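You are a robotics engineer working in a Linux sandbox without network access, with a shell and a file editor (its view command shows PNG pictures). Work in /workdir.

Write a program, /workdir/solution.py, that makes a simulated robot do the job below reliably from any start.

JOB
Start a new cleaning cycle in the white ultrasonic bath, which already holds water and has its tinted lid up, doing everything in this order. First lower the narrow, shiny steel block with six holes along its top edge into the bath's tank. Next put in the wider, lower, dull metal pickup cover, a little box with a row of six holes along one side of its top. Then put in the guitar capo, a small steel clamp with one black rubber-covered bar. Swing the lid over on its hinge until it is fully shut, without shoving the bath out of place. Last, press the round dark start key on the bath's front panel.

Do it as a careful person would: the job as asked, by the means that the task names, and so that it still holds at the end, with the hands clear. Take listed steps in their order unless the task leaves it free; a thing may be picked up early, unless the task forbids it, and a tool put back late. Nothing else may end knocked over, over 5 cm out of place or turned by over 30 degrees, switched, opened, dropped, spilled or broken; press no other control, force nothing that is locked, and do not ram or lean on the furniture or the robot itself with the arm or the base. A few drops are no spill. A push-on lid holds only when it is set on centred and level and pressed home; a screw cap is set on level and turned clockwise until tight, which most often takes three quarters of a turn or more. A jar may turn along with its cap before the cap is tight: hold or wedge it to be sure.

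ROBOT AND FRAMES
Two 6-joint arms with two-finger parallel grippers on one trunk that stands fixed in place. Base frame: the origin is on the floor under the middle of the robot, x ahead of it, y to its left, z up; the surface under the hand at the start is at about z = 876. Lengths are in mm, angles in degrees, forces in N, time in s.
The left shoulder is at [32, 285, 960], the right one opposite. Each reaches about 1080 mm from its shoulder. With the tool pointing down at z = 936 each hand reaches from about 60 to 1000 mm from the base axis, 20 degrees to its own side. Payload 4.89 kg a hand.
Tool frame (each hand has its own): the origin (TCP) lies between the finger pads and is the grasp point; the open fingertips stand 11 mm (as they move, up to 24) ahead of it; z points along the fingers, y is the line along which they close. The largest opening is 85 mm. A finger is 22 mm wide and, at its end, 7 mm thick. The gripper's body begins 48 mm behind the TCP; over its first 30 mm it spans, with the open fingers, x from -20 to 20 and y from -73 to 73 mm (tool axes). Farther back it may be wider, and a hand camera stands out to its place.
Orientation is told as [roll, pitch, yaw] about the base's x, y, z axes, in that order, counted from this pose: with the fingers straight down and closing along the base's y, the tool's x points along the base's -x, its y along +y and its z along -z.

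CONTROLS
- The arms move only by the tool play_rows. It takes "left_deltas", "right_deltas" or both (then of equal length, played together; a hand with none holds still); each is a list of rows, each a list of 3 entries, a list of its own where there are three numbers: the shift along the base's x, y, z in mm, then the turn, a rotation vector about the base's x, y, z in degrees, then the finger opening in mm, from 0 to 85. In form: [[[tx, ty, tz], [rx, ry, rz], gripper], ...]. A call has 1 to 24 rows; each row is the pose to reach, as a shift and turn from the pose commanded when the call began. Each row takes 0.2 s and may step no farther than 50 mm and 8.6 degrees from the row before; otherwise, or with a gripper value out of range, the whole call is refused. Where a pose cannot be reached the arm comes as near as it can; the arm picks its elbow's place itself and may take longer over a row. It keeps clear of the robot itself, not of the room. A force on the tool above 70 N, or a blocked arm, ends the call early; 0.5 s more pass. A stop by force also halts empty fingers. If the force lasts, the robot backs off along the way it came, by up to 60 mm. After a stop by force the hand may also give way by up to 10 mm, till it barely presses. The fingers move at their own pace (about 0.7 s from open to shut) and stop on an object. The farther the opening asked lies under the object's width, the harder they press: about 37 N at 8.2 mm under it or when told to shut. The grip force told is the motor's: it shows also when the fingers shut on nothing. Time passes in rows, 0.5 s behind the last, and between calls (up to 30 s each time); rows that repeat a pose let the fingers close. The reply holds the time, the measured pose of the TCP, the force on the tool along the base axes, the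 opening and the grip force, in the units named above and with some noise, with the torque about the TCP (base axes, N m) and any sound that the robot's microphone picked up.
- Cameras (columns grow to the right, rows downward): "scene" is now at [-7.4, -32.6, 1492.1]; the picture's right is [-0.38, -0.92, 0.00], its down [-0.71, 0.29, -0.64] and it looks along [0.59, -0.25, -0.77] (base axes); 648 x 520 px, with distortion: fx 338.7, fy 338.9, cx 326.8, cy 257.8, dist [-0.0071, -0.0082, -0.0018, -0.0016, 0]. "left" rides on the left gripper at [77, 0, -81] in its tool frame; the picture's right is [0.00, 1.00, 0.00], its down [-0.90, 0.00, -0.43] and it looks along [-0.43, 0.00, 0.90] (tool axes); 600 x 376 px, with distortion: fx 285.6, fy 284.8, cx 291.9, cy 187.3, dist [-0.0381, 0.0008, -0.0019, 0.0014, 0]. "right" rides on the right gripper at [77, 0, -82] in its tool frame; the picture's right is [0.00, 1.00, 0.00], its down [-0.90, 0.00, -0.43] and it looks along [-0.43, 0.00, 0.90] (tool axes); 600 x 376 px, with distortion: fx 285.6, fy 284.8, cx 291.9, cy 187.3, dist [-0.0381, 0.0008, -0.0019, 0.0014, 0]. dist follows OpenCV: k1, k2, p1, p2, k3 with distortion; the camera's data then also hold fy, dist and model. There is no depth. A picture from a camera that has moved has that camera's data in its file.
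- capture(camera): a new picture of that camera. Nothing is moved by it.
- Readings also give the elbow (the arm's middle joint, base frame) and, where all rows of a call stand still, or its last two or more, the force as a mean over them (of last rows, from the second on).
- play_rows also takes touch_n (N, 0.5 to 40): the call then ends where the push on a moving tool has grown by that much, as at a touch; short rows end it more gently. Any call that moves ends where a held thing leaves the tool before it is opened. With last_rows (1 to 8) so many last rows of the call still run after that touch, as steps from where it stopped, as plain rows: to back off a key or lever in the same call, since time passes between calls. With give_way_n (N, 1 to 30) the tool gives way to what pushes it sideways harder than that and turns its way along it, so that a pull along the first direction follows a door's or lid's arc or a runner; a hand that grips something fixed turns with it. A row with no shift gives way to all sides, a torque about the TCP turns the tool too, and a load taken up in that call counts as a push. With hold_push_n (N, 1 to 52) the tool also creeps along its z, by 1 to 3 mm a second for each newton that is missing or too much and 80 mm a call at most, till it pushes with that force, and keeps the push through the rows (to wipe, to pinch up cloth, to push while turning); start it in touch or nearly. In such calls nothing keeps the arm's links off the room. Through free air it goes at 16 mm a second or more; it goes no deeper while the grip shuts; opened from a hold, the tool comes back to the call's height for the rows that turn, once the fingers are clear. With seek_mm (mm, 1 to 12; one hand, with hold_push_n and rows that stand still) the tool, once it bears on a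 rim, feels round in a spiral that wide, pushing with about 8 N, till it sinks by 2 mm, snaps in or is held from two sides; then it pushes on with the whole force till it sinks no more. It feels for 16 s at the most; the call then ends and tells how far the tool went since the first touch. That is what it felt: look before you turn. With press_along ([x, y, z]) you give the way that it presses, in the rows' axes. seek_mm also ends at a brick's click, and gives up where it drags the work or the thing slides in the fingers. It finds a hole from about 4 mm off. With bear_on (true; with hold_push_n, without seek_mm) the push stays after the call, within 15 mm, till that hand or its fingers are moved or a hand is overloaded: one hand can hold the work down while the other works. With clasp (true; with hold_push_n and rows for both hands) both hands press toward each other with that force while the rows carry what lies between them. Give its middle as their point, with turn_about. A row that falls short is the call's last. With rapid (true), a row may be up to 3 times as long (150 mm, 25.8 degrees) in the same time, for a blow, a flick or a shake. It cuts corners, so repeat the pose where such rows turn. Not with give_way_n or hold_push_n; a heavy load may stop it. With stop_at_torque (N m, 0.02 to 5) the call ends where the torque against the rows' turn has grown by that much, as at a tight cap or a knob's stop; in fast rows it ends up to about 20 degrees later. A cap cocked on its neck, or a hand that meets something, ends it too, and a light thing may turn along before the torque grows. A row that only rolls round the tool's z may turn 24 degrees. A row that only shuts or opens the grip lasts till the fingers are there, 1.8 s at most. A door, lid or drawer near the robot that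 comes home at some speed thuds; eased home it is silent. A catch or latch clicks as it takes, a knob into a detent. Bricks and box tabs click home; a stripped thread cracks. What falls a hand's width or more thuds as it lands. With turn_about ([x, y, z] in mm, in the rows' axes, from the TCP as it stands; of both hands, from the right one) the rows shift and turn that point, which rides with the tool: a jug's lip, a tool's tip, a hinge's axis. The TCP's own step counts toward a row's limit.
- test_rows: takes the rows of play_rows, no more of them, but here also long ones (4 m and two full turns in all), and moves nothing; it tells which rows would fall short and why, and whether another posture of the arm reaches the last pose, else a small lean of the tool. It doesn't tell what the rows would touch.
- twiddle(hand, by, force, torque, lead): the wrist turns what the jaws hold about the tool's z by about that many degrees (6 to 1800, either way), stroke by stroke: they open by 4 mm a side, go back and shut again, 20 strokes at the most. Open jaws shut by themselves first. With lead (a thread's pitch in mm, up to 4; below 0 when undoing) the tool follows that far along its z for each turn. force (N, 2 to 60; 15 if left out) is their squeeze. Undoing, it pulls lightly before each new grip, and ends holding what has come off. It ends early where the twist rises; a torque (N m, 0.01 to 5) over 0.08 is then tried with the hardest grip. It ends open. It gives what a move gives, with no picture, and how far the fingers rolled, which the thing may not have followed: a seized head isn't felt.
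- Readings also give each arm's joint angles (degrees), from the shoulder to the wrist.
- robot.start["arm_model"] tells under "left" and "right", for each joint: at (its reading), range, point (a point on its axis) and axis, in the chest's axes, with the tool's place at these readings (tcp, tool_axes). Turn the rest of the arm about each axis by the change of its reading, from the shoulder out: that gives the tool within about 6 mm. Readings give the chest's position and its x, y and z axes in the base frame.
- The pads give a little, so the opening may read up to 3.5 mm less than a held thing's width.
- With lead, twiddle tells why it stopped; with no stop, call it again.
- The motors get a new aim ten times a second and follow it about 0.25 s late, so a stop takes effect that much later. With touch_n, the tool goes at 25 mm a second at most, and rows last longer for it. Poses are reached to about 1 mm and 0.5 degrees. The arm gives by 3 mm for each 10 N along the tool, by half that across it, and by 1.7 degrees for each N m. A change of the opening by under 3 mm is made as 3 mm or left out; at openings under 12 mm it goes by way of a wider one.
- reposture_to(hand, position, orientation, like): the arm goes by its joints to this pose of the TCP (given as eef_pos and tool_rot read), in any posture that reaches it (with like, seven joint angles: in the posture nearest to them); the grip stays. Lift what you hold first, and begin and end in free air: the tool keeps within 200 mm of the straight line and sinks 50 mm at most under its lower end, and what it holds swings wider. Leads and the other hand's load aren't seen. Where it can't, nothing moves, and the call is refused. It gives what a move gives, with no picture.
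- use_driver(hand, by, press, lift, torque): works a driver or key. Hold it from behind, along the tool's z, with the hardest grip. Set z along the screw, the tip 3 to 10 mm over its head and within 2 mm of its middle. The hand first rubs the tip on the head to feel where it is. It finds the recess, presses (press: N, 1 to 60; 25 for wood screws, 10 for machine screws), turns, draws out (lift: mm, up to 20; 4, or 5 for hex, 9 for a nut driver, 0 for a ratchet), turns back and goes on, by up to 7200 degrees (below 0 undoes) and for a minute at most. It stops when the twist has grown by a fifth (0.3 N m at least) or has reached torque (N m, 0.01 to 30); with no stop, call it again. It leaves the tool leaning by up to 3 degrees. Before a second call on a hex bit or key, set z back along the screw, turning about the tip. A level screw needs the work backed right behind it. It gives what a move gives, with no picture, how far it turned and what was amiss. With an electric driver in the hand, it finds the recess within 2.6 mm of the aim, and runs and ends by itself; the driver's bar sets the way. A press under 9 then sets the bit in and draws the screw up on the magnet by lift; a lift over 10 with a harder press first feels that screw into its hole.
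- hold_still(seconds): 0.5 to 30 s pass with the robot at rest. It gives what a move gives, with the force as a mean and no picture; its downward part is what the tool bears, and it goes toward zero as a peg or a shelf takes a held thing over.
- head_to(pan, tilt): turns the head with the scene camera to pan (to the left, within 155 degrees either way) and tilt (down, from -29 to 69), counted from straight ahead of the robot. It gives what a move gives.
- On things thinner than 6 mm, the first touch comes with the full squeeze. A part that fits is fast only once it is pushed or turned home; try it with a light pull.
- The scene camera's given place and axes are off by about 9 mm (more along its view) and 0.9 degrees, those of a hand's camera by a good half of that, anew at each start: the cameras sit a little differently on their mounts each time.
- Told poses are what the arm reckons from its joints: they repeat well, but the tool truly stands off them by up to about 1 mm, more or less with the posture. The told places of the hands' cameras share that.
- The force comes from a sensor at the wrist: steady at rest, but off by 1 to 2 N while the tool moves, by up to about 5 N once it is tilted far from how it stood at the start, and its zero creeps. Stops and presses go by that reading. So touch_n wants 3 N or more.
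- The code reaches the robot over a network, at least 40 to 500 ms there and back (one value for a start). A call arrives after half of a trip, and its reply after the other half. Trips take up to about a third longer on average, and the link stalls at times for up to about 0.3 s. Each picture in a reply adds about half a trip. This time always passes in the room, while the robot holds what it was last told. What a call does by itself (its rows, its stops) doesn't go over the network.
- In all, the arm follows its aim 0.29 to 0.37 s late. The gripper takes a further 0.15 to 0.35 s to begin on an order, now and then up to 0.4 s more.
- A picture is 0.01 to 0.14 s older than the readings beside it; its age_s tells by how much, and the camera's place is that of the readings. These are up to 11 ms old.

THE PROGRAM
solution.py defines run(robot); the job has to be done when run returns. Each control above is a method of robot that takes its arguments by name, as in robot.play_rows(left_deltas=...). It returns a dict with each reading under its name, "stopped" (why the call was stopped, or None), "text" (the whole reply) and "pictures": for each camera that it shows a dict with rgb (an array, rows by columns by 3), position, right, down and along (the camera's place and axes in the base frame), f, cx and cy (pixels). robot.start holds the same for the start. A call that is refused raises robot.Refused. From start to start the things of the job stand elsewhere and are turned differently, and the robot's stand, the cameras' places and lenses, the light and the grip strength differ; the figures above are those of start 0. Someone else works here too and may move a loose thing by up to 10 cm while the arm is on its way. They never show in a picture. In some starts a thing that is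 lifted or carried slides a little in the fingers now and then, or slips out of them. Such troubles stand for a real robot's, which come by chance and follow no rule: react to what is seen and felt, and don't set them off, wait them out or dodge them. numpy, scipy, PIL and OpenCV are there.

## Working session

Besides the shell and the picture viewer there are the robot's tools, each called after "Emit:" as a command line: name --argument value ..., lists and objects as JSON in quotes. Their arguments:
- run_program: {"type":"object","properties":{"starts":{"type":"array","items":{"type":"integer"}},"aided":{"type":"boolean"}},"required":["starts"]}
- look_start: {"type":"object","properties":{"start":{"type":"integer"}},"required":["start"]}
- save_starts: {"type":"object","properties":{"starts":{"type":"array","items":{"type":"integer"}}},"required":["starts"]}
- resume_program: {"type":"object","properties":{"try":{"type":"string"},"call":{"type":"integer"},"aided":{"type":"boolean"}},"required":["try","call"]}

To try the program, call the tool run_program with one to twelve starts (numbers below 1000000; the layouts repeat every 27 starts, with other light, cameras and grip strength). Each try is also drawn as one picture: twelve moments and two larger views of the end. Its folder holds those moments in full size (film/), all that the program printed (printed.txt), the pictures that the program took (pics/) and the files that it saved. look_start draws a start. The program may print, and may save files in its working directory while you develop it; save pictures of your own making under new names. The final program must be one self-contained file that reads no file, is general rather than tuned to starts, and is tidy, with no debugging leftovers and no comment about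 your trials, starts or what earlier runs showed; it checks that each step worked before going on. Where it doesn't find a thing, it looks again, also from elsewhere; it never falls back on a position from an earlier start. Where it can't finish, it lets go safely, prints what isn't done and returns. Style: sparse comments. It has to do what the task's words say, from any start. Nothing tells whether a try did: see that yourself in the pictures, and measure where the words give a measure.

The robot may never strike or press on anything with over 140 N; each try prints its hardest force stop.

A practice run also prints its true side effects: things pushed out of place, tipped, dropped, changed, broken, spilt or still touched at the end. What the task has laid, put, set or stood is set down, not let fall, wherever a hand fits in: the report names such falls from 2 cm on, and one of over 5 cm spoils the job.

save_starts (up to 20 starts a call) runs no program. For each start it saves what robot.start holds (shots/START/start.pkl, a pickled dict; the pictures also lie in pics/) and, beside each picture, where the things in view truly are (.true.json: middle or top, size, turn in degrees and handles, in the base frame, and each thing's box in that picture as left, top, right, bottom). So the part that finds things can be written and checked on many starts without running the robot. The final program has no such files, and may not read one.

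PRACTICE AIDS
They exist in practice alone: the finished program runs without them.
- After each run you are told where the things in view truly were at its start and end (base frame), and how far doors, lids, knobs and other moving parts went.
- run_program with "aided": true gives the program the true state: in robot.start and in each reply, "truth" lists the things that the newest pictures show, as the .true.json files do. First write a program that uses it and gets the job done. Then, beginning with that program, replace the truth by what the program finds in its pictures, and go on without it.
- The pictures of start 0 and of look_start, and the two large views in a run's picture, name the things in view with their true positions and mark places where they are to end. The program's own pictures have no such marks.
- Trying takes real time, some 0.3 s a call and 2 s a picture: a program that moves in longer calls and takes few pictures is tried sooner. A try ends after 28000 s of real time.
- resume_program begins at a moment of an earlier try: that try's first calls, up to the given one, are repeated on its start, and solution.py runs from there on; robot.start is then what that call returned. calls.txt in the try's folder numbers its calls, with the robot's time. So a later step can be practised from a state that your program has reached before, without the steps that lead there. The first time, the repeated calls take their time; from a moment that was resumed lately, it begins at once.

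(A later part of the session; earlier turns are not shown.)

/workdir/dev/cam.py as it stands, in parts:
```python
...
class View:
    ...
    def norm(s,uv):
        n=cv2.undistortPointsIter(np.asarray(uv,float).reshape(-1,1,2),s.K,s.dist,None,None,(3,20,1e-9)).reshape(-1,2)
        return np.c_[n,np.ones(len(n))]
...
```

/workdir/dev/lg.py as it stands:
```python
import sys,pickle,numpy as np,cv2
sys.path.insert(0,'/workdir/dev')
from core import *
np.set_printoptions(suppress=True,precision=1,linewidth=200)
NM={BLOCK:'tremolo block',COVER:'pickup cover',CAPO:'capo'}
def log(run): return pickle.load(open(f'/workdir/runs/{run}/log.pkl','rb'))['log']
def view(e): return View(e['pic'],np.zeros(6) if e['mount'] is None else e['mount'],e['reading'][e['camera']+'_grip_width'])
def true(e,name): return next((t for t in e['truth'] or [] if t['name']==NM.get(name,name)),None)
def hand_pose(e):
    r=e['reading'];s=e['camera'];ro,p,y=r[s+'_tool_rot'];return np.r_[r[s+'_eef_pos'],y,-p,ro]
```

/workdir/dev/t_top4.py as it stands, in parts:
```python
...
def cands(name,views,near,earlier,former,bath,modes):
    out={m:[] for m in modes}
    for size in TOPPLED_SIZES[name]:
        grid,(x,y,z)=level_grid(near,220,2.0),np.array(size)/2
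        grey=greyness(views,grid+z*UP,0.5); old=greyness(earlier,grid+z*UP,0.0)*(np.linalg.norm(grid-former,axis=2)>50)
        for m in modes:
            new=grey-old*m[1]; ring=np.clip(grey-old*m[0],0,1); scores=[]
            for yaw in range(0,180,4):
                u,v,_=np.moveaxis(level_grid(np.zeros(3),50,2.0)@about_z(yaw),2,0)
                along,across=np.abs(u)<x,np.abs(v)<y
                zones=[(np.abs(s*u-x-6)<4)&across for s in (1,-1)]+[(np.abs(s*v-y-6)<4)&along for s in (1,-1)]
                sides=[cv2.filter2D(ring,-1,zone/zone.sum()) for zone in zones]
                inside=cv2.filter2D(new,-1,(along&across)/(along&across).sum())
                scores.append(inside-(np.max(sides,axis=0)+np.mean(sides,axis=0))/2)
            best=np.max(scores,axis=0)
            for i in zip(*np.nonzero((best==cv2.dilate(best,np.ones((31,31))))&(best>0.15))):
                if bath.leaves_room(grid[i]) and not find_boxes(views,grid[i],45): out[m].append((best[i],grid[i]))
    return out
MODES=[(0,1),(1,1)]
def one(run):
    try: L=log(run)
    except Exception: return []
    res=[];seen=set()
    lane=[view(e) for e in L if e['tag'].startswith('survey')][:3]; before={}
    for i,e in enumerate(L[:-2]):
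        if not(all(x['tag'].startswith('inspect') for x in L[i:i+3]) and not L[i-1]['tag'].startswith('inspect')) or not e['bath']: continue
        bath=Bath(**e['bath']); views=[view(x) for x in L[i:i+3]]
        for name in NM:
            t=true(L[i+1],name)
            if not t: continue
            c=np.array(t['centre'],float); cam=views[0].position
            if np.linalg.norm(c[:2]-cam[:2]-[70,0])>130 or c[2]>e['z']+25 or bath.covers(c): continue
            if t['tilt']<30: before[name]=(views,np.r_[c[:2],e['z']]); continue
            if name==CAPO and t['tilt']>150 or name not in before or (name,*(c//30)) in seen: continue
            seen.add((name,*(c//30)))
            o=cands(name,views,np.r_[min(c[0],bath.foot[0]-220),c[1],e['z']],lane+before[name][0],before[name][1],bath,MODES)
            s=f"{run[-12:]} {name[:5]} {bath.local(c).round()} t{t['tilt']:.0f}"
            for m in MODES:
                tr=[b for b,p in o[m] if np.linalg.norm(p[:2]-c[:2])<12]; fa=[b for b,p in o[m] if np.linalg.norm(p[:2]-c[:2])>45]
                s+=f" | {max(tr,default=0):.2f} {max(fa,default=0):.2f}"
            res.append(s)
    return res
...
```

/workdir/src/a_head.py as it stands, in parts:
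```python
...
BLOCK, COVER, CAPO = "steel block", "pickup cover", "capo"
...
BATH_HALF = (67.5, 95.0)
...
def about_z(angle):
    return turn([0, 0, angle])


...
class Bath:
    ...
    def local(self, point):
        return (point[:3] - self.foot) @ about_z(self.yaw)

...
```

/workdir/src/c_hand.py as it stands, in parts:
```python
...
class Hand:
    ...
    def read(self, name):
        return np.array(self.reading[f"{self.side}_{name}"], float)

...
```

Emit:
run_program --starts '[548,549,550,551,552,553]' --aided true

```text
start 548: the program ran to its end; ended at 830 s after 529 calls; force stops 0; side effects: pickup cover was dropped, not set down; pickup cover was let fall 11 cm into its place; picture: runs/036_start548/film.png
truly, at the start (base frame, mm): tremolo block middle [447.0, 230.0, 894.0], turned 5.0 degrees; ultrasonic bath middle [969.0, 373.0, 929.0], turned -85.0 degrees; pickup cover middle [451.0, 161.0, 885.0], turned 1.0 degrees; capo middle [453.0, -485.0, 885.0], turned 21.0 degrees; bath lid middle [1021.0, 377.0, 1052.0], turned to 74.8 degrees (shut 0.0, open 100.0); start key middle [905.0, 318.0, 902.0], slid to -0.0 (shut 0.0, open 2.0); sixth tuning key middle [527.0, 298.0, 886.0], turned to -0.0 degrees (shut 0.0, open 360.0); fifth tuning key middle [527.0, 334.0, 886.0], turned to -0.0 degrees (shut 0.0, open 360.0); fourth tuning key middle [527.0, 370.0, 886.0], turned to -0.0 degrees (shut 0.0, open 360.0); first tuning key middle [633.0, 298.0, 886.0], turned to 0.0 degrees (shut 0.0, open 360.0); second tuning key middle [633.0, 334.0, 886.0], turned to 0.0 degrees (shut 0.0, open 360.0); third tuning key middle [633.0, 370.0, 886.0], turned to 0.0 degrees (shut 0.0, open 360.0); oiling tin middle [540.0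, 500.0, 882.0], turned -90.0 degrees; control plate middle [660.0, 250.0, 877.0], turned -86.0 degrees; guitar neck middle [580.0, 93.0, 891.0], turned 90.0 degrees
truly, at the end (base frame, mm): ultrasonic bath middle [968.0, 376.0, 929.0], turned -85.0 degrees; pickup cover middle [869.0, 410.0, 885.0], turned -102.0 degrees; capo middle [453.0, -485.0, 885.0], turned 21.0 degrees; bath lid middle [1016.0, 380.0, 1051.0], turned to 71.8 degrees (shut 0.0, open 100.0); start key middle [905.0, 321.0, 902.0], slid to -0.0 (shut 0.0, open 2.0); felt rubbing block middle [520.0, -310.0, 891.0], turned -10.0 degrees; vape pen middle [661.0, -520.0, 931.0], turned -85.0 degrees; truss rod wrench middle [613.0, -496.0, 885.0], turned 177.0 degrees; capo jaw middle [447.0, -486.0, 885.0], turned to -0.0 degrees (shut 10.0, open -8.0); spliced lead middle [670.0, -289.0, 878.0], turned -10.0 degrees; screwdriver middle [762.0, -466.0, 893.0], turned 9.0 degrees; earbud middle [600.0, -605.0, 886.0], turned -90.0 degrees; tape dispenser middle [767.0, -563.0, 932.0], turned -85.0 degrees; yellow tape roll middle [793.0, -537.0, 947.0], turned to -0.0 degrees (shut 0.0, open 360.0); guitar pick middle [604.0, -627.0, 880.0], turned -90.0 degrees; green tape roll middle [795.0, -561.0, 947.0], turned to -0.0 degrees (shut 0.0, open 360.0)
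truly, parts that move: bath lid turns from 0 (shut) to 100 (open) degrees: 74.8 at the start, 71.8 to 74.8 on the way, 71.8 at the end; start key slides from 0 (shut) to 2 (open) mm: -0 at the start, -0 to -0 on the way, -0 at the end; sixth tuning key turns from 0 (shut) to 360 (open) degrees: -0 at the start, -0 to -0 on the way, -0 at the end; fifth tuning key turns from 0 (shut) to 360 (open) degrees: -0 at the start, -0 to -0 on the way, -0 at the end; fourth tuning key turns from 0 (shut) to 360 (open) degrees: -0 at the start, -0 to -0 on the way, -0 at the end; first tuning key turns from 0 (shut) to 360 (open) degrees: 0 at the start, 0 to 0 on the way, 0 at the end; second tuning key turns from 0 (shut) to 360 (open) degrees: 0 at the start, 0 to 0 on the way, 0 at the end; third tuning key turns from 0 (shut) to 360 (open) degrees: 0 at the start, 0 to 0 on the way, 0 at the end
Trouble: the steel block slipped out of the fingers.
Trouble: the grip on the steel block missed.
Trouble: the left hand fell short.
Trouble: the pickup cover slipped out of the fingers.
Trouble: the pickup cover is not to be seen.
Trouble: the grip on the pickup cover missed.
Trouble: the right hand fell short.
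Trouble: the right hand fell short.
no way pickup cover

start 549: the program ran to its end; ended at 621 s after 375 calls; force stops 0; side effects: capo was dropped, not set down; capo was let fall 9 cm into its place; picture: runs/036_start549/film.png
truly, at the start (base frame, mm): tremolo block middle [335.0, 191.0, 894.0], turned -166.0 degrees; ultrasonic bath middle [910.0, 140.0, 929.0], turned -90.0 degrees; pickup cover middle [447.0, -60.0, 885.0], turned -92.0 degrees; capo middle [462.0, -706.0, 885.0], turned 58.0 degrees; bath lid middle [962.0, 140.0, 1052.0], turned to 75.0 degrees (shut 0.0, open 100.0); start key middle [842.0, 90.0, 902.0], slid to -0.0 (shut 0.0, open 2.0); guitar neck middle [580.0, -157.0, 891.0], turned 90.0 degrees; solder spool middle [703.0, -228.0, 890.0], turned -130.0 degrees; jack soldering jig middle [700.0, -120.0, 891.0], turned -80.0 degrees; soldering iron middle [805.0, -320.0, 918.0], turned 0.0 degrees; sixth tuning key middle [527.0, 48.0, 886.0], turned to -0.0 degrees (shut 0.0, open 360.0); control plate middle [660.0, 0.0, 877.0], turned -86.0 degrees; first tuning key middle [633.0, 48.0, 886.0], turned to 0.0 degrees (shut 0.0, open 360.0); iron stand middle [790.0, -320.0, 900.0], turned -90.0 degrees; stirring stick middle [795.0, -131.0, 880.0], turned -98.0 degrees; fifth tuning key middle [527.0, 84.0, 886.0], turned to -0.0 degrees (shut 0.0, open 360.0)
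truly, at the end (base frame, mm): tremolo block middle [915.0, 190.0, 943.0], turned 180.0 degrees; ultrasonic bath middle [910.0, 140.0, 929.0], turned -90.0 degrees; capo middle [820.0, 152.0, 907.0], turned 105.0 degrees; bath lid middle [962.0, 140.0, 1052.0], turned to 74.7 degrees (shut 0.0, open 100.0); start key middle [842.0, 90.0, 902.0], slid to -0.0 (shut 0.0, open 2.0); bench brush middle [722.0, -920.0, 929.0], turned -84.0 degrees; sanding block middle [682.0, -943.0, 906.0], turned -83.0 degrees; nut file middle [647.0, -925.0, 882.0], turned -80.0 degrees; nut file middle [646.0, -927.0, 881.0], turned -82.0 degrees; nut file middle [644.0, -928.0, 880.0], turned -83.0 degrees; black wire middle [457.0, -1067.0, 929.0]; guitar pick middle [604.0, -877.0, 880.0], turned -90.0 degrees; earbud middle [600.0, -855.0, 886.0], turned -90.0 degrees; brown wire middle [452.0, -1085.0, 933.0]; vape pen middle [661.0, -770.0, 931.0], turned -85.0 degrees; long screw middle [664.0, -1052.0, 884.0], turned 179.0 degrees
truly, parts that move: bath lid turns from 0 (shut) to 100 (open) degrees: 75 at the start, 74.7 to 75 on the way, 74.7 at the end; start key slides from 0 (shut) to 2 (open) mm: -0 at the start, -0 to -0 on the way, -0 at the end; sixth tuning key turns from 0 (shut) to 360 (open) degrees: -0 at the start, -0 to -0 on the way, -0 at the end; first tuning key turns from 0 (shut) to 360 (open) degrees: 0 at the start, 0 to 0 on the way, 0 at the end; fifth tuning key turns from 0 (shut) to 360 (open) degrees: -0 at the start, -0 to -0 on the way, -0 at the end; capo jaw turns from 10 (shut) to -8 (open) degrees: -0 at the start, -0 to -0 on the way, -0 at the end; fourth tuning key turns from 0 (shut) to 360 (open) degrees: -0 at the start, -0 to -0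 on the way, -0 at the end; second tuning key turns from 0 (shut) to 360 (open) degrees: 0 at the start, 0 to 0 on the way, 0 at the end
Trouble: the steel block slipped out of the fingers.
Trouble: the pickup cover slipped out of the fingers.
Trouble: the capo slipped out of the fingers.
Trouble: the capo is not to be seen.
lost capo

start 550: the program ran to its end; ended at 598 s after 403 calls; force stops 0; side effects: pickup cover was dropped, not set down; pickup cover was let fall 11 cm into its place; picture: runs/036_start550/film.png
truly, at the start (base frame, mm): tremolo block middle [355.0, 12.0, 894.0], turned -123.0 degrees; ultrasonic bath middle [910.0, 90.0, 929.0], turned -90.0 degrees; pickup cover middle [419.0, 223.0, 885.0], turned -66.0 degrees; capo middle [624.0, -843.0, 885.0], turned -90.0 degrees; bath lid middle [962.0, 90.0, 1052.0], turned to 75.0 degrees (shut 0.0, open 100.0); start key middle [842.0, 40.0, 902.0], slid to -0.0 (shut 0.0, open 2.0); guitar neck middle [580.0, -207.0, 891.0], turned 90.0 degrees; fourth tuning key middle [527.0, 70.0, 886.0], turned to -0.0 degrees (shut 0.0, open 360.0); fifth tuning key middle [527.0, 34.0, 886.0], turned to -0.0 degrees (shut 0.0, open 360.0); oiling tin middle [540.0, 200.0, 882.0], turned -90.0 degrees; sixth tuning key middle [527.0, -2.0, 886.0], turned to -0.0 degrees (shut 0.0, open 360.0)
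truly, at the end (base frame, mm): ultrasonic bath middle [910.0, 90.0, 929.0], turned -90.0 degrees; pickup cover middle [817.0, 24.0, 885.0], turned 99.0 degrees; capo middle [624.0, -843.0, 885.0], turned -90.0 degrees; sixth tuning key middle [527.0, -2.0, 886.0], turned to -0.0 degrees (shut 0.0, open 360.0); fifth tuning key middle [527.0, 34.0, 886.0], turned to -0.0 degrees (shut 0.0, open 360.0); felt rubbing block middle [520.0, -610.0, 891.0], turned -10.0 degrees; fourth tuning key middle [527.0, 70.0, 886.0], turned to -0.0 degrees (shut 0.0, open 360.0)
truly, parts that move: bath lid turns from 0 (shut) to 100 (open) degrees: 75 at the start, 74.7 to 75 on the way, 74.7 at the end; start key slides from 0 (shut) to 2 (open) mm: -0 at the start, -0 to -0 on the way, -0 at the end; fourth tuning key turns from 0 (shut) to 360 (open) degrees: -0 at the start, -0 to -0 on the way, -0 at the end; fifth tuning key turns from 0 (shut) to 360 (open) degrees: -0 at the start, -0 to -0 on the way, -0 at the end; sixth tuning key turns from 0 (shut) to 360 (open) degrees: -0 at the start, -0 to -0 on the way, -0 at the end; third tuning key turns from 0 (shut) to 360 (open) degrees: 0 at the start, 0 to 0 on the way, 0 at the end; second tuning key turns from 0 (shut) to 360 (open) degrees: 0 at the start, 0 to 0 on the way, 0 at the end; first tuning key turns from 0 (shut) to 360 (open) degrees: 0 at the start, 0 to 0 on the way, 0 at the end
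Trouble: the steel block slipped out of the fingers.
Trouble: the pickup cover slipped out of the fingers.
Trouble: the pickup cover is not to be seen.
no way pickup cover

start 551: the program ran to its end; ended at 593 s after 397 calls; force stops 0; side effects: none; picture: runs/036_start551/film.png
truly, at the start (base frame, mm): tremolo block middle [427.0, -255.0, 894.0], turned -78.0 degrees; ultrasonic bath middle [960.0, 40.0, 929.0], turned -90.0 degrees; pickup cover middle [345.0, 144.0, 885.0], turned -6.0 degrees; capo middle [517.0, -772.0, 885.0], turned 103.0 degrees; bath lid middle [1012.0, 40.0, 1052.0], turned to 75.0 degrees (shut 0.0, open 100.0); start key middle [892.0, -10.0, 902.0], slid to -0.0 (shut 0.0, open 2.0); guitar neck middle [630.0, -257.0, 891.0], turned 90.0 degrees; sixth tuning key middle [577.0, -52.0, 886.0], turned to -0.0 degrees (shut 0.0, open 360.0); fifth tuning key middle [577.0, -16.0, 886.0], turned to -0.0 degrees (shut 0.0, open 360.0); jack soldering jig middle [750.0, -220.0, 891.0], turned -80.0 degrees; solder spool middle [753.0, -328.0, 890.0], turned -130.0 degrees; control plate middle [710.0, -100.0, 877.0], turned -86.0 degrees; first tuning key middle [683.0, -52.0, 886.0], turned to 0.0 degrees (shut 0.0, open 360.0)
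truly, at the end (base frame, mm): tremolo block middle [966.0, 91.0, 943.0], turned 0.0 degrees; ultrasonic bath middle [960.0, 40.0, 929.0], turned -90.0 degrees; bath lid middle [958.0, 40.0, 986.0], turned to -0.0 degrees (shut 0.0, open 100.0); start key middle [892.0, -10.0, 902.0], slid to -0.0 (shut 0.0, open 2.0); felt rubbing block middle [570.0, -660.0, 891.0], turned -10.0 degrees
truly, parts that move: bath lid turns from 0 (shut) to 100 (open) degrees: 75 at the start, -0 to 75 on the way, -0 at the end; start key slides from 0 (shut) to 2 (open) mm: -0 at the start, -0 to 1.5 on the way, -0 at the end; sixth tuning key turns from 0 (shut) to 360 (open) degrees: -0 at the start, -0 to -0 on the way, -0 at the end; fifth tuning key turns from 0 (shut) to 360 (open) degrees: -0 at the start, -0 to -0 on the way, -0 at the end; first tuning key turns from 0 (shut) to 360 (open) degrees: 0 at the start, 0 to 0 on the way, 0 at the end; fourth tuning key turns from 0 (shut) to 360 (open) degrees: -0 at the start, -0 to -0 on the way, -0 at the end; third tuning key turns from 0 (shut) to 360 (open) degrees: 0 at the start, 0 to 0 on the way, 0 at the end; second tuning key turns from 0 (shut) to 360 (open) degrees: 0 at the start, 0 to 0 on the way, 0 at the end
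Trouble: the left hand fell short.
Trouble: the pickup cover slipped out of the fingers.
Trouble: the left hand fell short.
Trouble: the left hand fell short.
Trouble: the capo slipped out of the fingers.
Done.

start 552: the program ran to its end; ended at 895 s after 580 calls; force stops 0; side effects: capo was dropped, not set down; capo was let fall 11 cm into its place; picture: runs/036_start552/film.png
truly, at the start (base frame, mm): tremolo block middle [287.0, -61.0, 894.0], turned -102.0 degrees; ultrasonic bath middle [960.0, 140.0, 929.0], turned -90.0 degrees; pickup cover middle [375.0, 272.0, 885.0], turned -37.0 degrees; capo middle [672.0, -677.0, 885.0], turned 91.0 degrees; bath lid middle [1012.0, 140.0, 1052.0], turned to 75.0 degrees (shut 0.0, open 100.0); start key middle [892.0, 90.0, 902.0], slid to -0.0 (shut 0.0, open 2.0); guitar neck middle [630.0, -157.0, 891.0], turned 90.0 degrees; sixth tuning key middle [577.0, 48.0, 886.0], turned to -0.0 degrees (shut 0.0, open 360.0); fifth tuning key middle [577.0, 84.0, 886.0], turned to -0.0 degrees (shut 0.0, open 360.0)
truly, at the end (base frame, mm): ultrasonic bath middle [962.0, 139.0, 929.0], turned -90.0 degrees; capo middle [863.0, 108.0, 881.0], turned 75.0 degrees; bath lid middle [1013.0, 139.0, 1052.0], turned to 74.2 degrees (shut 0.0, open 100.0); start key middle [894.0, 90.0, 902.0], slid to -0.0 (shut 0.0, open 2.0); third tuning key middle [683.0, 120.0, 886.0], turned to 0.0 degrees (shut 0.0, open 360.0); second tuning key middle [683.0, 84.0, 886.0], turned to 0.0 degrees (shut 0.0, open 360.0); first tuning key middle [683.0, 48.0, 886.0], turned to 0.0 degrees (shut 0.0, open 360.0); press lever middle [784.0, 418.0, 1142.0], turned to -0.0 degrees (shut 0.0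, open 110.0); fourth tuning key middle [577.0, 120.0, 886.0], turned to -0.0 degrees (shut 0.0, open 360.0); fifth tuning key middle [577.0, 84.0, 886.0], turned to -0.0 degrees (shut 0.0, open 360.0); fret middle [730.0, 300.0, 900.0], slid to 0.0 (shut 0.0, open 2.0); control plate middle [710.0, 0.0, 877.0], turned -86.0 degrees; sixth tuning key middle [577.0, 48.0, 886.0], turned to -0.0 degrees (shut 0.0, open 360.0); fretting test block middle [730.0, 300.0, 888.0], turned -90.0 degrees; capo jaw middle [861.0, 103.0, 881.0], turned to 0.1 degrees (shut 10.0, open -8.0); oiling tin middle [590.0, 250.0, 882.0], turned -90.0 degrees
truly, parts that move: bath lid turns from 0 (shut) to 100 (open) degrees: 75 at the start, 74.2 to 75 on the way, 74.2 at the end; start key slides from 0 (shut) to 2 (open) mm: -0 at the start, -0 to -0 on the way, -0 at the end; sixth tuning key turns from 0 (shut) to 360 (open) degrees: -0 at the start, -0 to -0 on the way, -0 at the end; fifth tuning key turns from 0 (shut) to 360 (open) degrees: -0 at the start, -0 to -0 on the way, -0 at the end; fourth tuning key turns from 0 (shut) to 360 (open) degrees: -0 at the start, -0 to -0 on the way, -0 at the end; second tuning key turns from 0 (shut) to 360 (open) degrees: 0 at the start, 0 to 0 on the way, 0 at the end; third tuning key turns from 0 (shut) to 360 (open) degrees: 0 at the start, 0 to 0 on the way, 0 at the end; first tuning key turns from 0 (shut) to 360 (open) degrees: 0 at the start, 0 to 0 on the way, 0 at the end
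Trouble: the steel block slipped out of the fingers.
Trouble: the steel block is not to be seen.
Trouble: the fingers met something beside the steel block.
Trouble: the fingers met something beside the steel block.
Trouble: the grip on the steel block missed.
Trouble: the grip on the steel block missed.
Trouble: the pickup cover slipped out of the fingers.
Trouble: the capo slipped out of the fingers.
no way capo

start 553: the program ran to its end; ended at 697 s after 487 calls; force stops 0; side effects: capo was dropped, not set down; capo was let fall 10 cm into its place; picture: runs/036_start553/film.png
truly, at the start (base frame, mm): tremolo block middle [430.0, -119.0, 894.0], turned -147.0 degrees; ultrasonic bath middle [960.0, 40.0, 929.0], turned -90.0 degrees; pickup cover middle [486.0, 34.0, 885.0], turned 86.0 degrees; capo middle [497.0, -809.0, 885.0], turned -169.0 degrees; bath lid middle [1012.0, 40.0, 1052.0], turned to 75.0 degrees (shut 0.0, open 100.0); start key middle [892.0, -10.0, 902.0], slid to -0.0 (shut 0.0, open 2.0); guitar neck middle [630.0, -257.0, 891.0], turned 90.0 degrees
truly, at the end (base frame, mm): tremolo block middle [966.0, 89.0, 943.0], turned 180.0 degrees; ultrasonic bath middle [960.0, 40.0, 929.0], turned -90.0 degrees; capo middle [863.0, 1.0, 881.0], turned -49.0 degrees; bath lid middle [1012.0, 40.0, 1052.0], turned to 74.7 degrees (shut 0.0, open 100.0); start key middle [892.0, -10.0, 902.0], slid to -0.0 (shut 0.0, open 2.0); third tuning key middle [683.0, 20.0, 886.0], turned to 0.0 degrees (shut 0.0, open 360.0); second tuning key middle [683.0, -16.0, 886.0], turned to 0.0 degrees (shut 0.0, open 360.0); first tuning key middle [683.0, -52.0, 886.0], turned to 0.0 degrees (shut 0.0, open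 360.0); press lever middle [784.0, 318.0, 1142.0], turned to -0.0 degrees (shut 0.0, open 110.0); fourth tuning key middle [577.0, 20.0, 886.0], turned to -0.0 degrees (shut 0.0, open 360.0); fifth tuning key middle [577.0, -16.0, 886.0], turned to -0.0 degrees (shut 0.0, open 360.0); control plate middle [710.0, -100.0, 877.0], turned -86.0 degrees; sixth tuning key middle [577.0, -52.0, 886.0], turned to -0.0 degrees (shut 0.0, open 360.0); fret middle [730.0, 200.0, 900.0], slid to 0.0 (shut 0.0, open 2.0); capo jaw middle [861.0, 6.0, 881.0], turned to 0.9 degrees (shut 10.0, open -8.0); oiling tin middle [590.0, 150.0, 882.0], turned -90.0 degrees
truly, parts that move: bath lid turns from 0 (shut) to 100 (open) degrees: 75 at the start, 74.7 to 75 on the way, 74.7 at the end; start key slides from 0 (shut) to 2 (open) mm: -0 at the start, -0 to -0 on the way, -0 at the end; fourth tuning key turns from 0 (shut) to 360 (open) degrees: -0 at the start, -0 to -0 on the way, -0 at the end; fifth tuning key turns from 0 (shut) to 360 (open) degrees: -0 at the start, -0 to -0 on the way, -0 at the end; sixth tuning key turns from 0 (shut) to 360 (open) degrees: -0 at the start, -0 to -0 on the way, -0 at the end; third tuning key turns from 0 (shut) to 360 (open) degrees: 0 at the start, 0 to 0 on the way, 0 at the end; second tuning key turns from 0 (shut) to 360 (open) degrees: 0 at the start, 0 to 0 on the way, 0 at the end; first tuning key turns from 0 (shut) to 360 (open) degrees: 0 at the start, 0 to 0 on the way, 0 at the end
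Trouble: the left hand fell short.
Trouble: the pickup cover slipped out of the fingers.
Warning: the left arm leant on something.
Trouble: the fingers met something beside the pickup cover.
Warning: the left arm leant on something.
Trouble: the fingers met something beside the pickup cover.
Warning: the left arm leant on something.
Trouble: the fingers met something beside the pickup cover.
Warning: the left arm leant on something.
Trouble: the left hand fell short.
Warning: the left arm leant on something.
Trouble: the fingers met something beside the pickup cover.
Warning: the left arm leant on something.
Trouble: the left hand fell short.
Warning: the left arm leant on something.
Trouble: the capo slipped out of the fingers.
Warning: the left arm leant on something.
Warning: the left arm leant on something.
no way capo
```

```bash
cd /workdir && python dev/slips.py '036*' | uniq | awk '/^==/{n=0} {n++} n<26 || /end/'
```

```text
== 036_start548
FORCED NEAR DROP steel block -98 -28 60
  noplan true (-103,-34,18) y66 t0
  drag_clear True true (-109,-34,7) y67 t90
  find_toppled (-108,-35,-0) 36 true (-109,-34,7) t90
  find_on_rim (-48,-44,105) 36 true (-109,-34,7) t90
  noplan true (-109,-34,7) y67 t90
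  plan  true (-109,-34,7) y67 t90
!!! TROUBLE the grip on the steel block missed
!!! TROUBLE the left hand fell short
  find_toppled (-109,-37,-0) 36 true (-109,-37,7) t90
  noplan true (-109,-37,7) y67 t90
  drag_clear True true (-175,-11,7) y67 t90
  find_toppled (-175,-11,-0) 36 true (-175,-11,7) t90
  plan  true (-175,-11,7) y67 t90
FORCED NEAR DROP pickup cover -107 -6 60
  find_toppled (-96,45,-0) 38 true (-96,42,9) t180
!!! TROUBLE the pickup cover is not to be seen
  find_toppled (-137,-169,-0) 18 true (-96,42,9) t180
  noplan true (-96,42,9) y-102 t180
  plan  true (-96,42,9) y-102 t180
!!! TROUBLE the grip on the pickup cover missed
  find_toppled (-127,-306,-0) 18 true (-96,42,9) t180
  noplan true (-96,42,9) y-102 t180
  drag_clear False true (-96,42,9) y-102 t180
  end trem(-0,43,56)t90 pick(-96,42,9)t180 capo(-588,-813,9)t0 no way pickup cover
== 036_start549
FORCED NEAR DROP steel block -114 12 0
  plan  true (-107,11,18) y-178 t0
FORCED NEAR DROP pickup cover -109 -14 0
  plan  true (-110,-16,9) y177 t0
FORCED NEAR DROP capo -92 31 60
!!! TROUBLE the capo is not to be seen
  end trem(5,50,67)t0 pick(1,-48,58)t0 capo(-90,12,31)t90 lost capo
== 036_start550
FORCED NEAR DROP steel block -121 -62 0
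  find_toppled (-123,-40,0) 36 true (-126,-41,7) t90
  plan  true (-126,-41,7) y161 t90
FORCED NEAR DROP pickup cover -109 -18 -60
!!! TROUBLE the pickup cover is not to be seen
  find_toppled (-91,-67,0) 38 true (-93,-66,9) t180
!!! TROUBLE no way to take the pickup cover
  end trem(2,41,56)t90 pick(-93,-66,9)t180 capo(-286,-933,9)t0 no way pickup cover
== 036_start551
FORCED NEAR DROP steel block -92 -32 60
!!! TROUBLE the left hand fell short
  plan  true (-532,-295,18) y-79 t0
FORCED NEAR DROP pickup cover -106 12 60
  ODD #133 recover left hand out of reach, approached as far as the arm can: row 1 (row 1: joint 3 at its end 
!!! TROUBLE the left hand fell short
  ODD #134 recover left hand out of reach, approached as far as the arm can: row 2 (row 2: joint 3 at its end 
!!! TROUBLE the left hand fell short
  noplan true (-124,-20,9) y59 t0
  plan  true (-124,-20,9) y59 t0
  plan  true (-570,-41,9) y135 t0
FORCED NEAR DROP capo -100 41 60
  noplan true (-132,38,5) y-92 t180
  plan  true (-132,38,5) y-92 t180
  plan  true (-568,-37,5) y-52 t180
  end trem(6,51,67)t0 pick(3,-48,58)t0 capo(3,11,54)t180 Done.
== 036_start552
FORCED NEAR DROP steel block -108 43 60
!!! TROUBLE the steel block is not to be seen
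  find_toppled (-109,4,-1) 36 true (-106,6,7) t90
  plan  true (-106,6,7) y0 t90
!!! TROUBLE the fingers met something beside the steel block
  find_toppled (-111,4,-1) 36 true (-106,6,7) t90
  plan  true (-106,6,7) y0 t90
!!! TROUBLE the fingers met something beside the steel block
  find_toppled (-109,4,-1) 36 true (-106,6,7) t90
  noplan true (-106,6,7) y-1 t90
  plan  true (-106,6,7) y-1 t90
!!! TROUBLE the grip on the steel block missed
  find_toppled (-109,3,-1) 36 true (-106,5,7) t90
  noplan true (-106,5,7) y-16 t90
  plan  true (-106,5,7) y-16 t90
  find_toppled (-570,-141,-1) 36 true (-570,-139,7) t90
  plan  true (-570,-139,7) y0 t90
!!! TROUBLE the grip on the steel block missed
  find_toppled (-480,-141,-1) 36 true (-480,-140,7) t90
  plan  true (-480,-140,7) y0 t90
FORCED NEAR DROP pickup cover -121 -50 0
  noplan true (-110,-94,9) y-2 t0
  plan  true (-110,-94,9) y-2 t0
  plan  true (-570,-138,9) y0 t0
  end trem(-3,45,56)t90 pick(3,-45,58)t0 capo(-99,-31,5)t0 no way capo
== 036_start553
FORCED NEAR DROP steel block -98 8 60
!!! TROUBLE the left hand fell short
  plan  true (-530,-159,18) y-146 t0
FORCED NEAR DROP pickup cover -125 53 0
  plan  true (-133,95,9) y-23 t0
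  ODD #149 pick<fetch the left forearm leant on something, up to 75 N
  ODD #149 pick<fetch hardest press of base, trunk or arm so far: 74 N
  ODD #149 pick<fetch stops so far: 1
!!! TROUBLE the fingers met something beside the pickup cover
  ODD #150 recover hardest press of base, trunk or arm so far: 74 N
  ODD #150 recover stops so far: 1
  ODD #151 recover hardest press of base, trunk or arm so far: 74 N
  ODD #151 recover stops so far: 1
  ODD #154 fell_in<load hardest press of base, trunk or arm so far: 74 N
  ODD #154 fell_in<load stops so far: 1
  ODD #156 fell_in<load hardest press of base, trunk or arm so far: 74 N
  ODD #156 fell_in<load stops so far: 1
  ODD #158 fell_in<load hardest press of base, trunk or arm so far: 74 N
  ODD #158 fell_in<load stops so far: 1
  ODD #167 inspect<fetch hardest press of base, trunk or arm so far: 74 N
  ODD #167 inspect<fetch stops so far: 1
  ODD #169 inspect<fetch hardest press of base, trunk or arm so far: 74 N
  ODD #169 inspect<fetch stops so far: 1
  ODD #171 inspect<fetch hardest press of base, trunk or arm so far: 74 N
  end trem(6,49,67)t0 pick(2,-48,58)t0 capo(-97,-39,5)t0 no way capo
```

```bash
cd /workdir/dev && python - <<'E'
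s=open('t_top4.py').read()
s=s.replace("        for m in modes:\n            new=grey-old*m[1]; ring=np.clip(grey-old*m[0],0,1); scores=[]","        loc=(grid-bath.foot)@about_z(bath.yaw); grey=grey*~((loc[...,0]>-BATH_HALF[0]-2)&(np.abs(loc[...,1])<BATH_HALF[1]+8))\n        for m in modes:\n            new=grey-old*m[1]; ring=np.clip(grey-old*m[0],0,1); scores=[]")
s=s.replace("MODES=[(0,1),(1,1)]","MODES=[(0,1),(0.5,1)]").replace("name==CAPO and t['tilt']>150","(name==CAPO or name==BLOCK) and t['tilt']>150").replace(" and not L[i-1]['tag'].startswith('inspect'))",")").replace("if t['tilt']<30: before[name]=(views,np.r_[c[:2],e['z']]); continue","if t['tilt']<30:\n                if name not in before: before[name]=(views,np.r_[c[:2],e['z']])\n                continue")
s=s.replace("cam=views[0].position","cam=views[0].position\n            if not 45<views[1].position[0]-cam[0]+3<52: continue")
s=s.replace("{max(fa,default=0):.2f}\"","{max(fa,default=0):.2f}\"\n            if o[MODES[0]] and max(fa,default=0)>.3: s+=str([(round(float(b),2),bath.local(p)[:2].round().tolist()) for b,p in o[MODES[0]] if b>.3 and np.linalg.norm(p[:2]-c[:2])>45][:2])")
open('t_top4.py','w').write(s)
E
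timeout 570 python t_top4.py | cut -c5-
```

```text
start532 steel [-549.   12.    8.] t90 | 0.90 0.00 | 0.90 0.16
start532 steel [-455.   82.    7.] t90 | 0.77 0.22 | 0.80 0.22
start535 picku [-218.  -76.   11.] t177 | 0.39 0.34 | 0.57 0.42[(0.34, [0.0, -117.0])]
start541 steel [-301.   73.    8.] t90 | 0.71 0.00 | 0.72 0.00
start543 steel [-410.   35.    8.] t90 | 0.46 0.24 | 0.55 0.24
start543 steel [-484.   91.    8.] t90 | 0.80 0.00 | 0.82 0.16
start543 picku [-229.  -54.   10.] t180 | 0.54 0.35 | 0.64 0.35[(0.35, [-9.0, -114.0])]
start540 steel [-243.  -26.    7.] t90 | 0.41 0.43 | 0.56 0.43[(0.43, [-29.0, -111.0])]
start542 steel [-123.   69.    8.] t90 | 0.88 0.41 | 0.88 0.41[(0.33, [26.0, -124.0]), (0.41, [23.0, -108.0])]
start543 steel [-240.   12.    8.] t90 | 0.56 0.42 | 0.61 0.42[(0.42, [-21.0, -111.0]), (0.42, [-19.0, -111.0])]
start545 steel [-507.  -32.    8.] t90 | 0.91 0.00 | 0.91 0.00
start548 steel [-164. -110.    8.] t90 | 0.79 0.37 | 0.83 0.40[(0.32, [-43.0, -333.0]), (0.35, [-11.0, -125.0])]
start548 steel [-607. -325.    8.] t90 | 0.80 0.00 | 0.83 0.17
start549 picku [-150. -143.    9.] t180 | 0.82 0.44 | 0.83 0.44[(0.44, [-8.0, -113.0])]
start549 picku [-523. -137.    9.] t180 | 0.90 0.00 | 0.90 0.00
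start551 steel [-111. -131.    8.] t90 | 0.79 0.42 | 0.79 0.42[(0.42, [-56.0, -173.0])]
start548 steel [-107.  -35.    7.] t90 | 0.89 0.43 | 0.90 0.43[(0.43, [10.0, 121.0]), (0.31, [-131.0, -150.0])]
start548 steel [-173.   -9.    7.] t90 | 0.85 0.42 | 0.86 0.42[(0.39, [11.0, 123.0]), (0.31, [-131.0, -150.0])]
start548 picku [-94.  41.   9.] t180 | 0.83 0.52 | 0.84 0.52[(0.5, [11.0, 122.0]), (0.52, [11.0, 116.0])]
start550 steel [-127.  -41.    7.] t90 | 0.91 0.49 | 0.92 0.50[(0.4, [-0.0, -124.0]), (0.49, [-6.0, -114.0])]
start550 picku [-94. -66.   9.] t180 | 0.80 0.57 | 0.88 0.58[(0.35, [-0.0, -124.0]), (0.57, [-6.0, -114.0])]
start552 steel [-105.    8.    8.] t90 | 0.94 0.39 | 0.94 0.44[(0.39, [-6.0, -114.0])]
start552 steel [-567. -139.    8.] t90 | 0.96 0.22 | 0.97 0.34[]
start552 steel [-478. -139.    8.] t90 | 0.88 0.21 | 0.89 0.22
```

```bash
cd /workdir; cat mk.sh; wc -l src/*.py solution.py; ls dev; cat dev/sub.py
```

```text
#!/bin/bash
cd /workdir
cat src/a_head.py src/b_vision.py src/c_hand.py src/d_job.py > dev/core.py
if [ "$1" = final ]; then cp dev/core.py solution.py; else cat dev/core.py src/z_dev.py > solution.py; fi
python -c "import ast;ast.parse(open('solution.py').read())" && wc -l solution.py
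   144 src/a_head.py
   464 src/b_vision.py
   171 src/c_hand.py
   467 src/d_job.py
   119 src/z_dev.py
  1365 solution.py
  2730 total
aided1.py
ba.py
base.py
cal.pkl
cam.py
clear.py
core.py
data.py
ed.py
exp1.py
fitbath.py
grip.py
kin.py
lg.py
mont.py
motion.py
near.py
ov1.py
ov2.py
ov3.py
show.py
slips.py
solution_020.py
solution_027.py
solution_032.py
src_032
src_v1
st.py
sub.py
summ.py
summ2.py
t1.py
t10.py
t11.py
t2.py
t3.py
t4.py
t5.py
t6.py
t7.py
t8.py
t9.py
t_capo.py
t_ch.py
t_rim.py
t_rim2.py
t_rim3.py
t_sl.py
t_top4.py
tanks.py
tbath.py
tcal.py
tcapo.py
tile.py
topple.py
topt.py
topt2.py
topt3.py
tout.py
tplan.py
trow.py
tslide.py
tster.py
vcapo.py
vcapo2.py
vision.py
world.py
def sub(path, old, new):
    path='/workdir/src/'+{'A':'a_head.py','B':'b_vision.py','C':'c_hand.py','D':'d_job.py','Z':'z_dev.py'}[path]
    s=open(path).read(); assert s.count(old)==1, (path, s.count(old), old); open(path,'w').write(s.replace(old,new))
```

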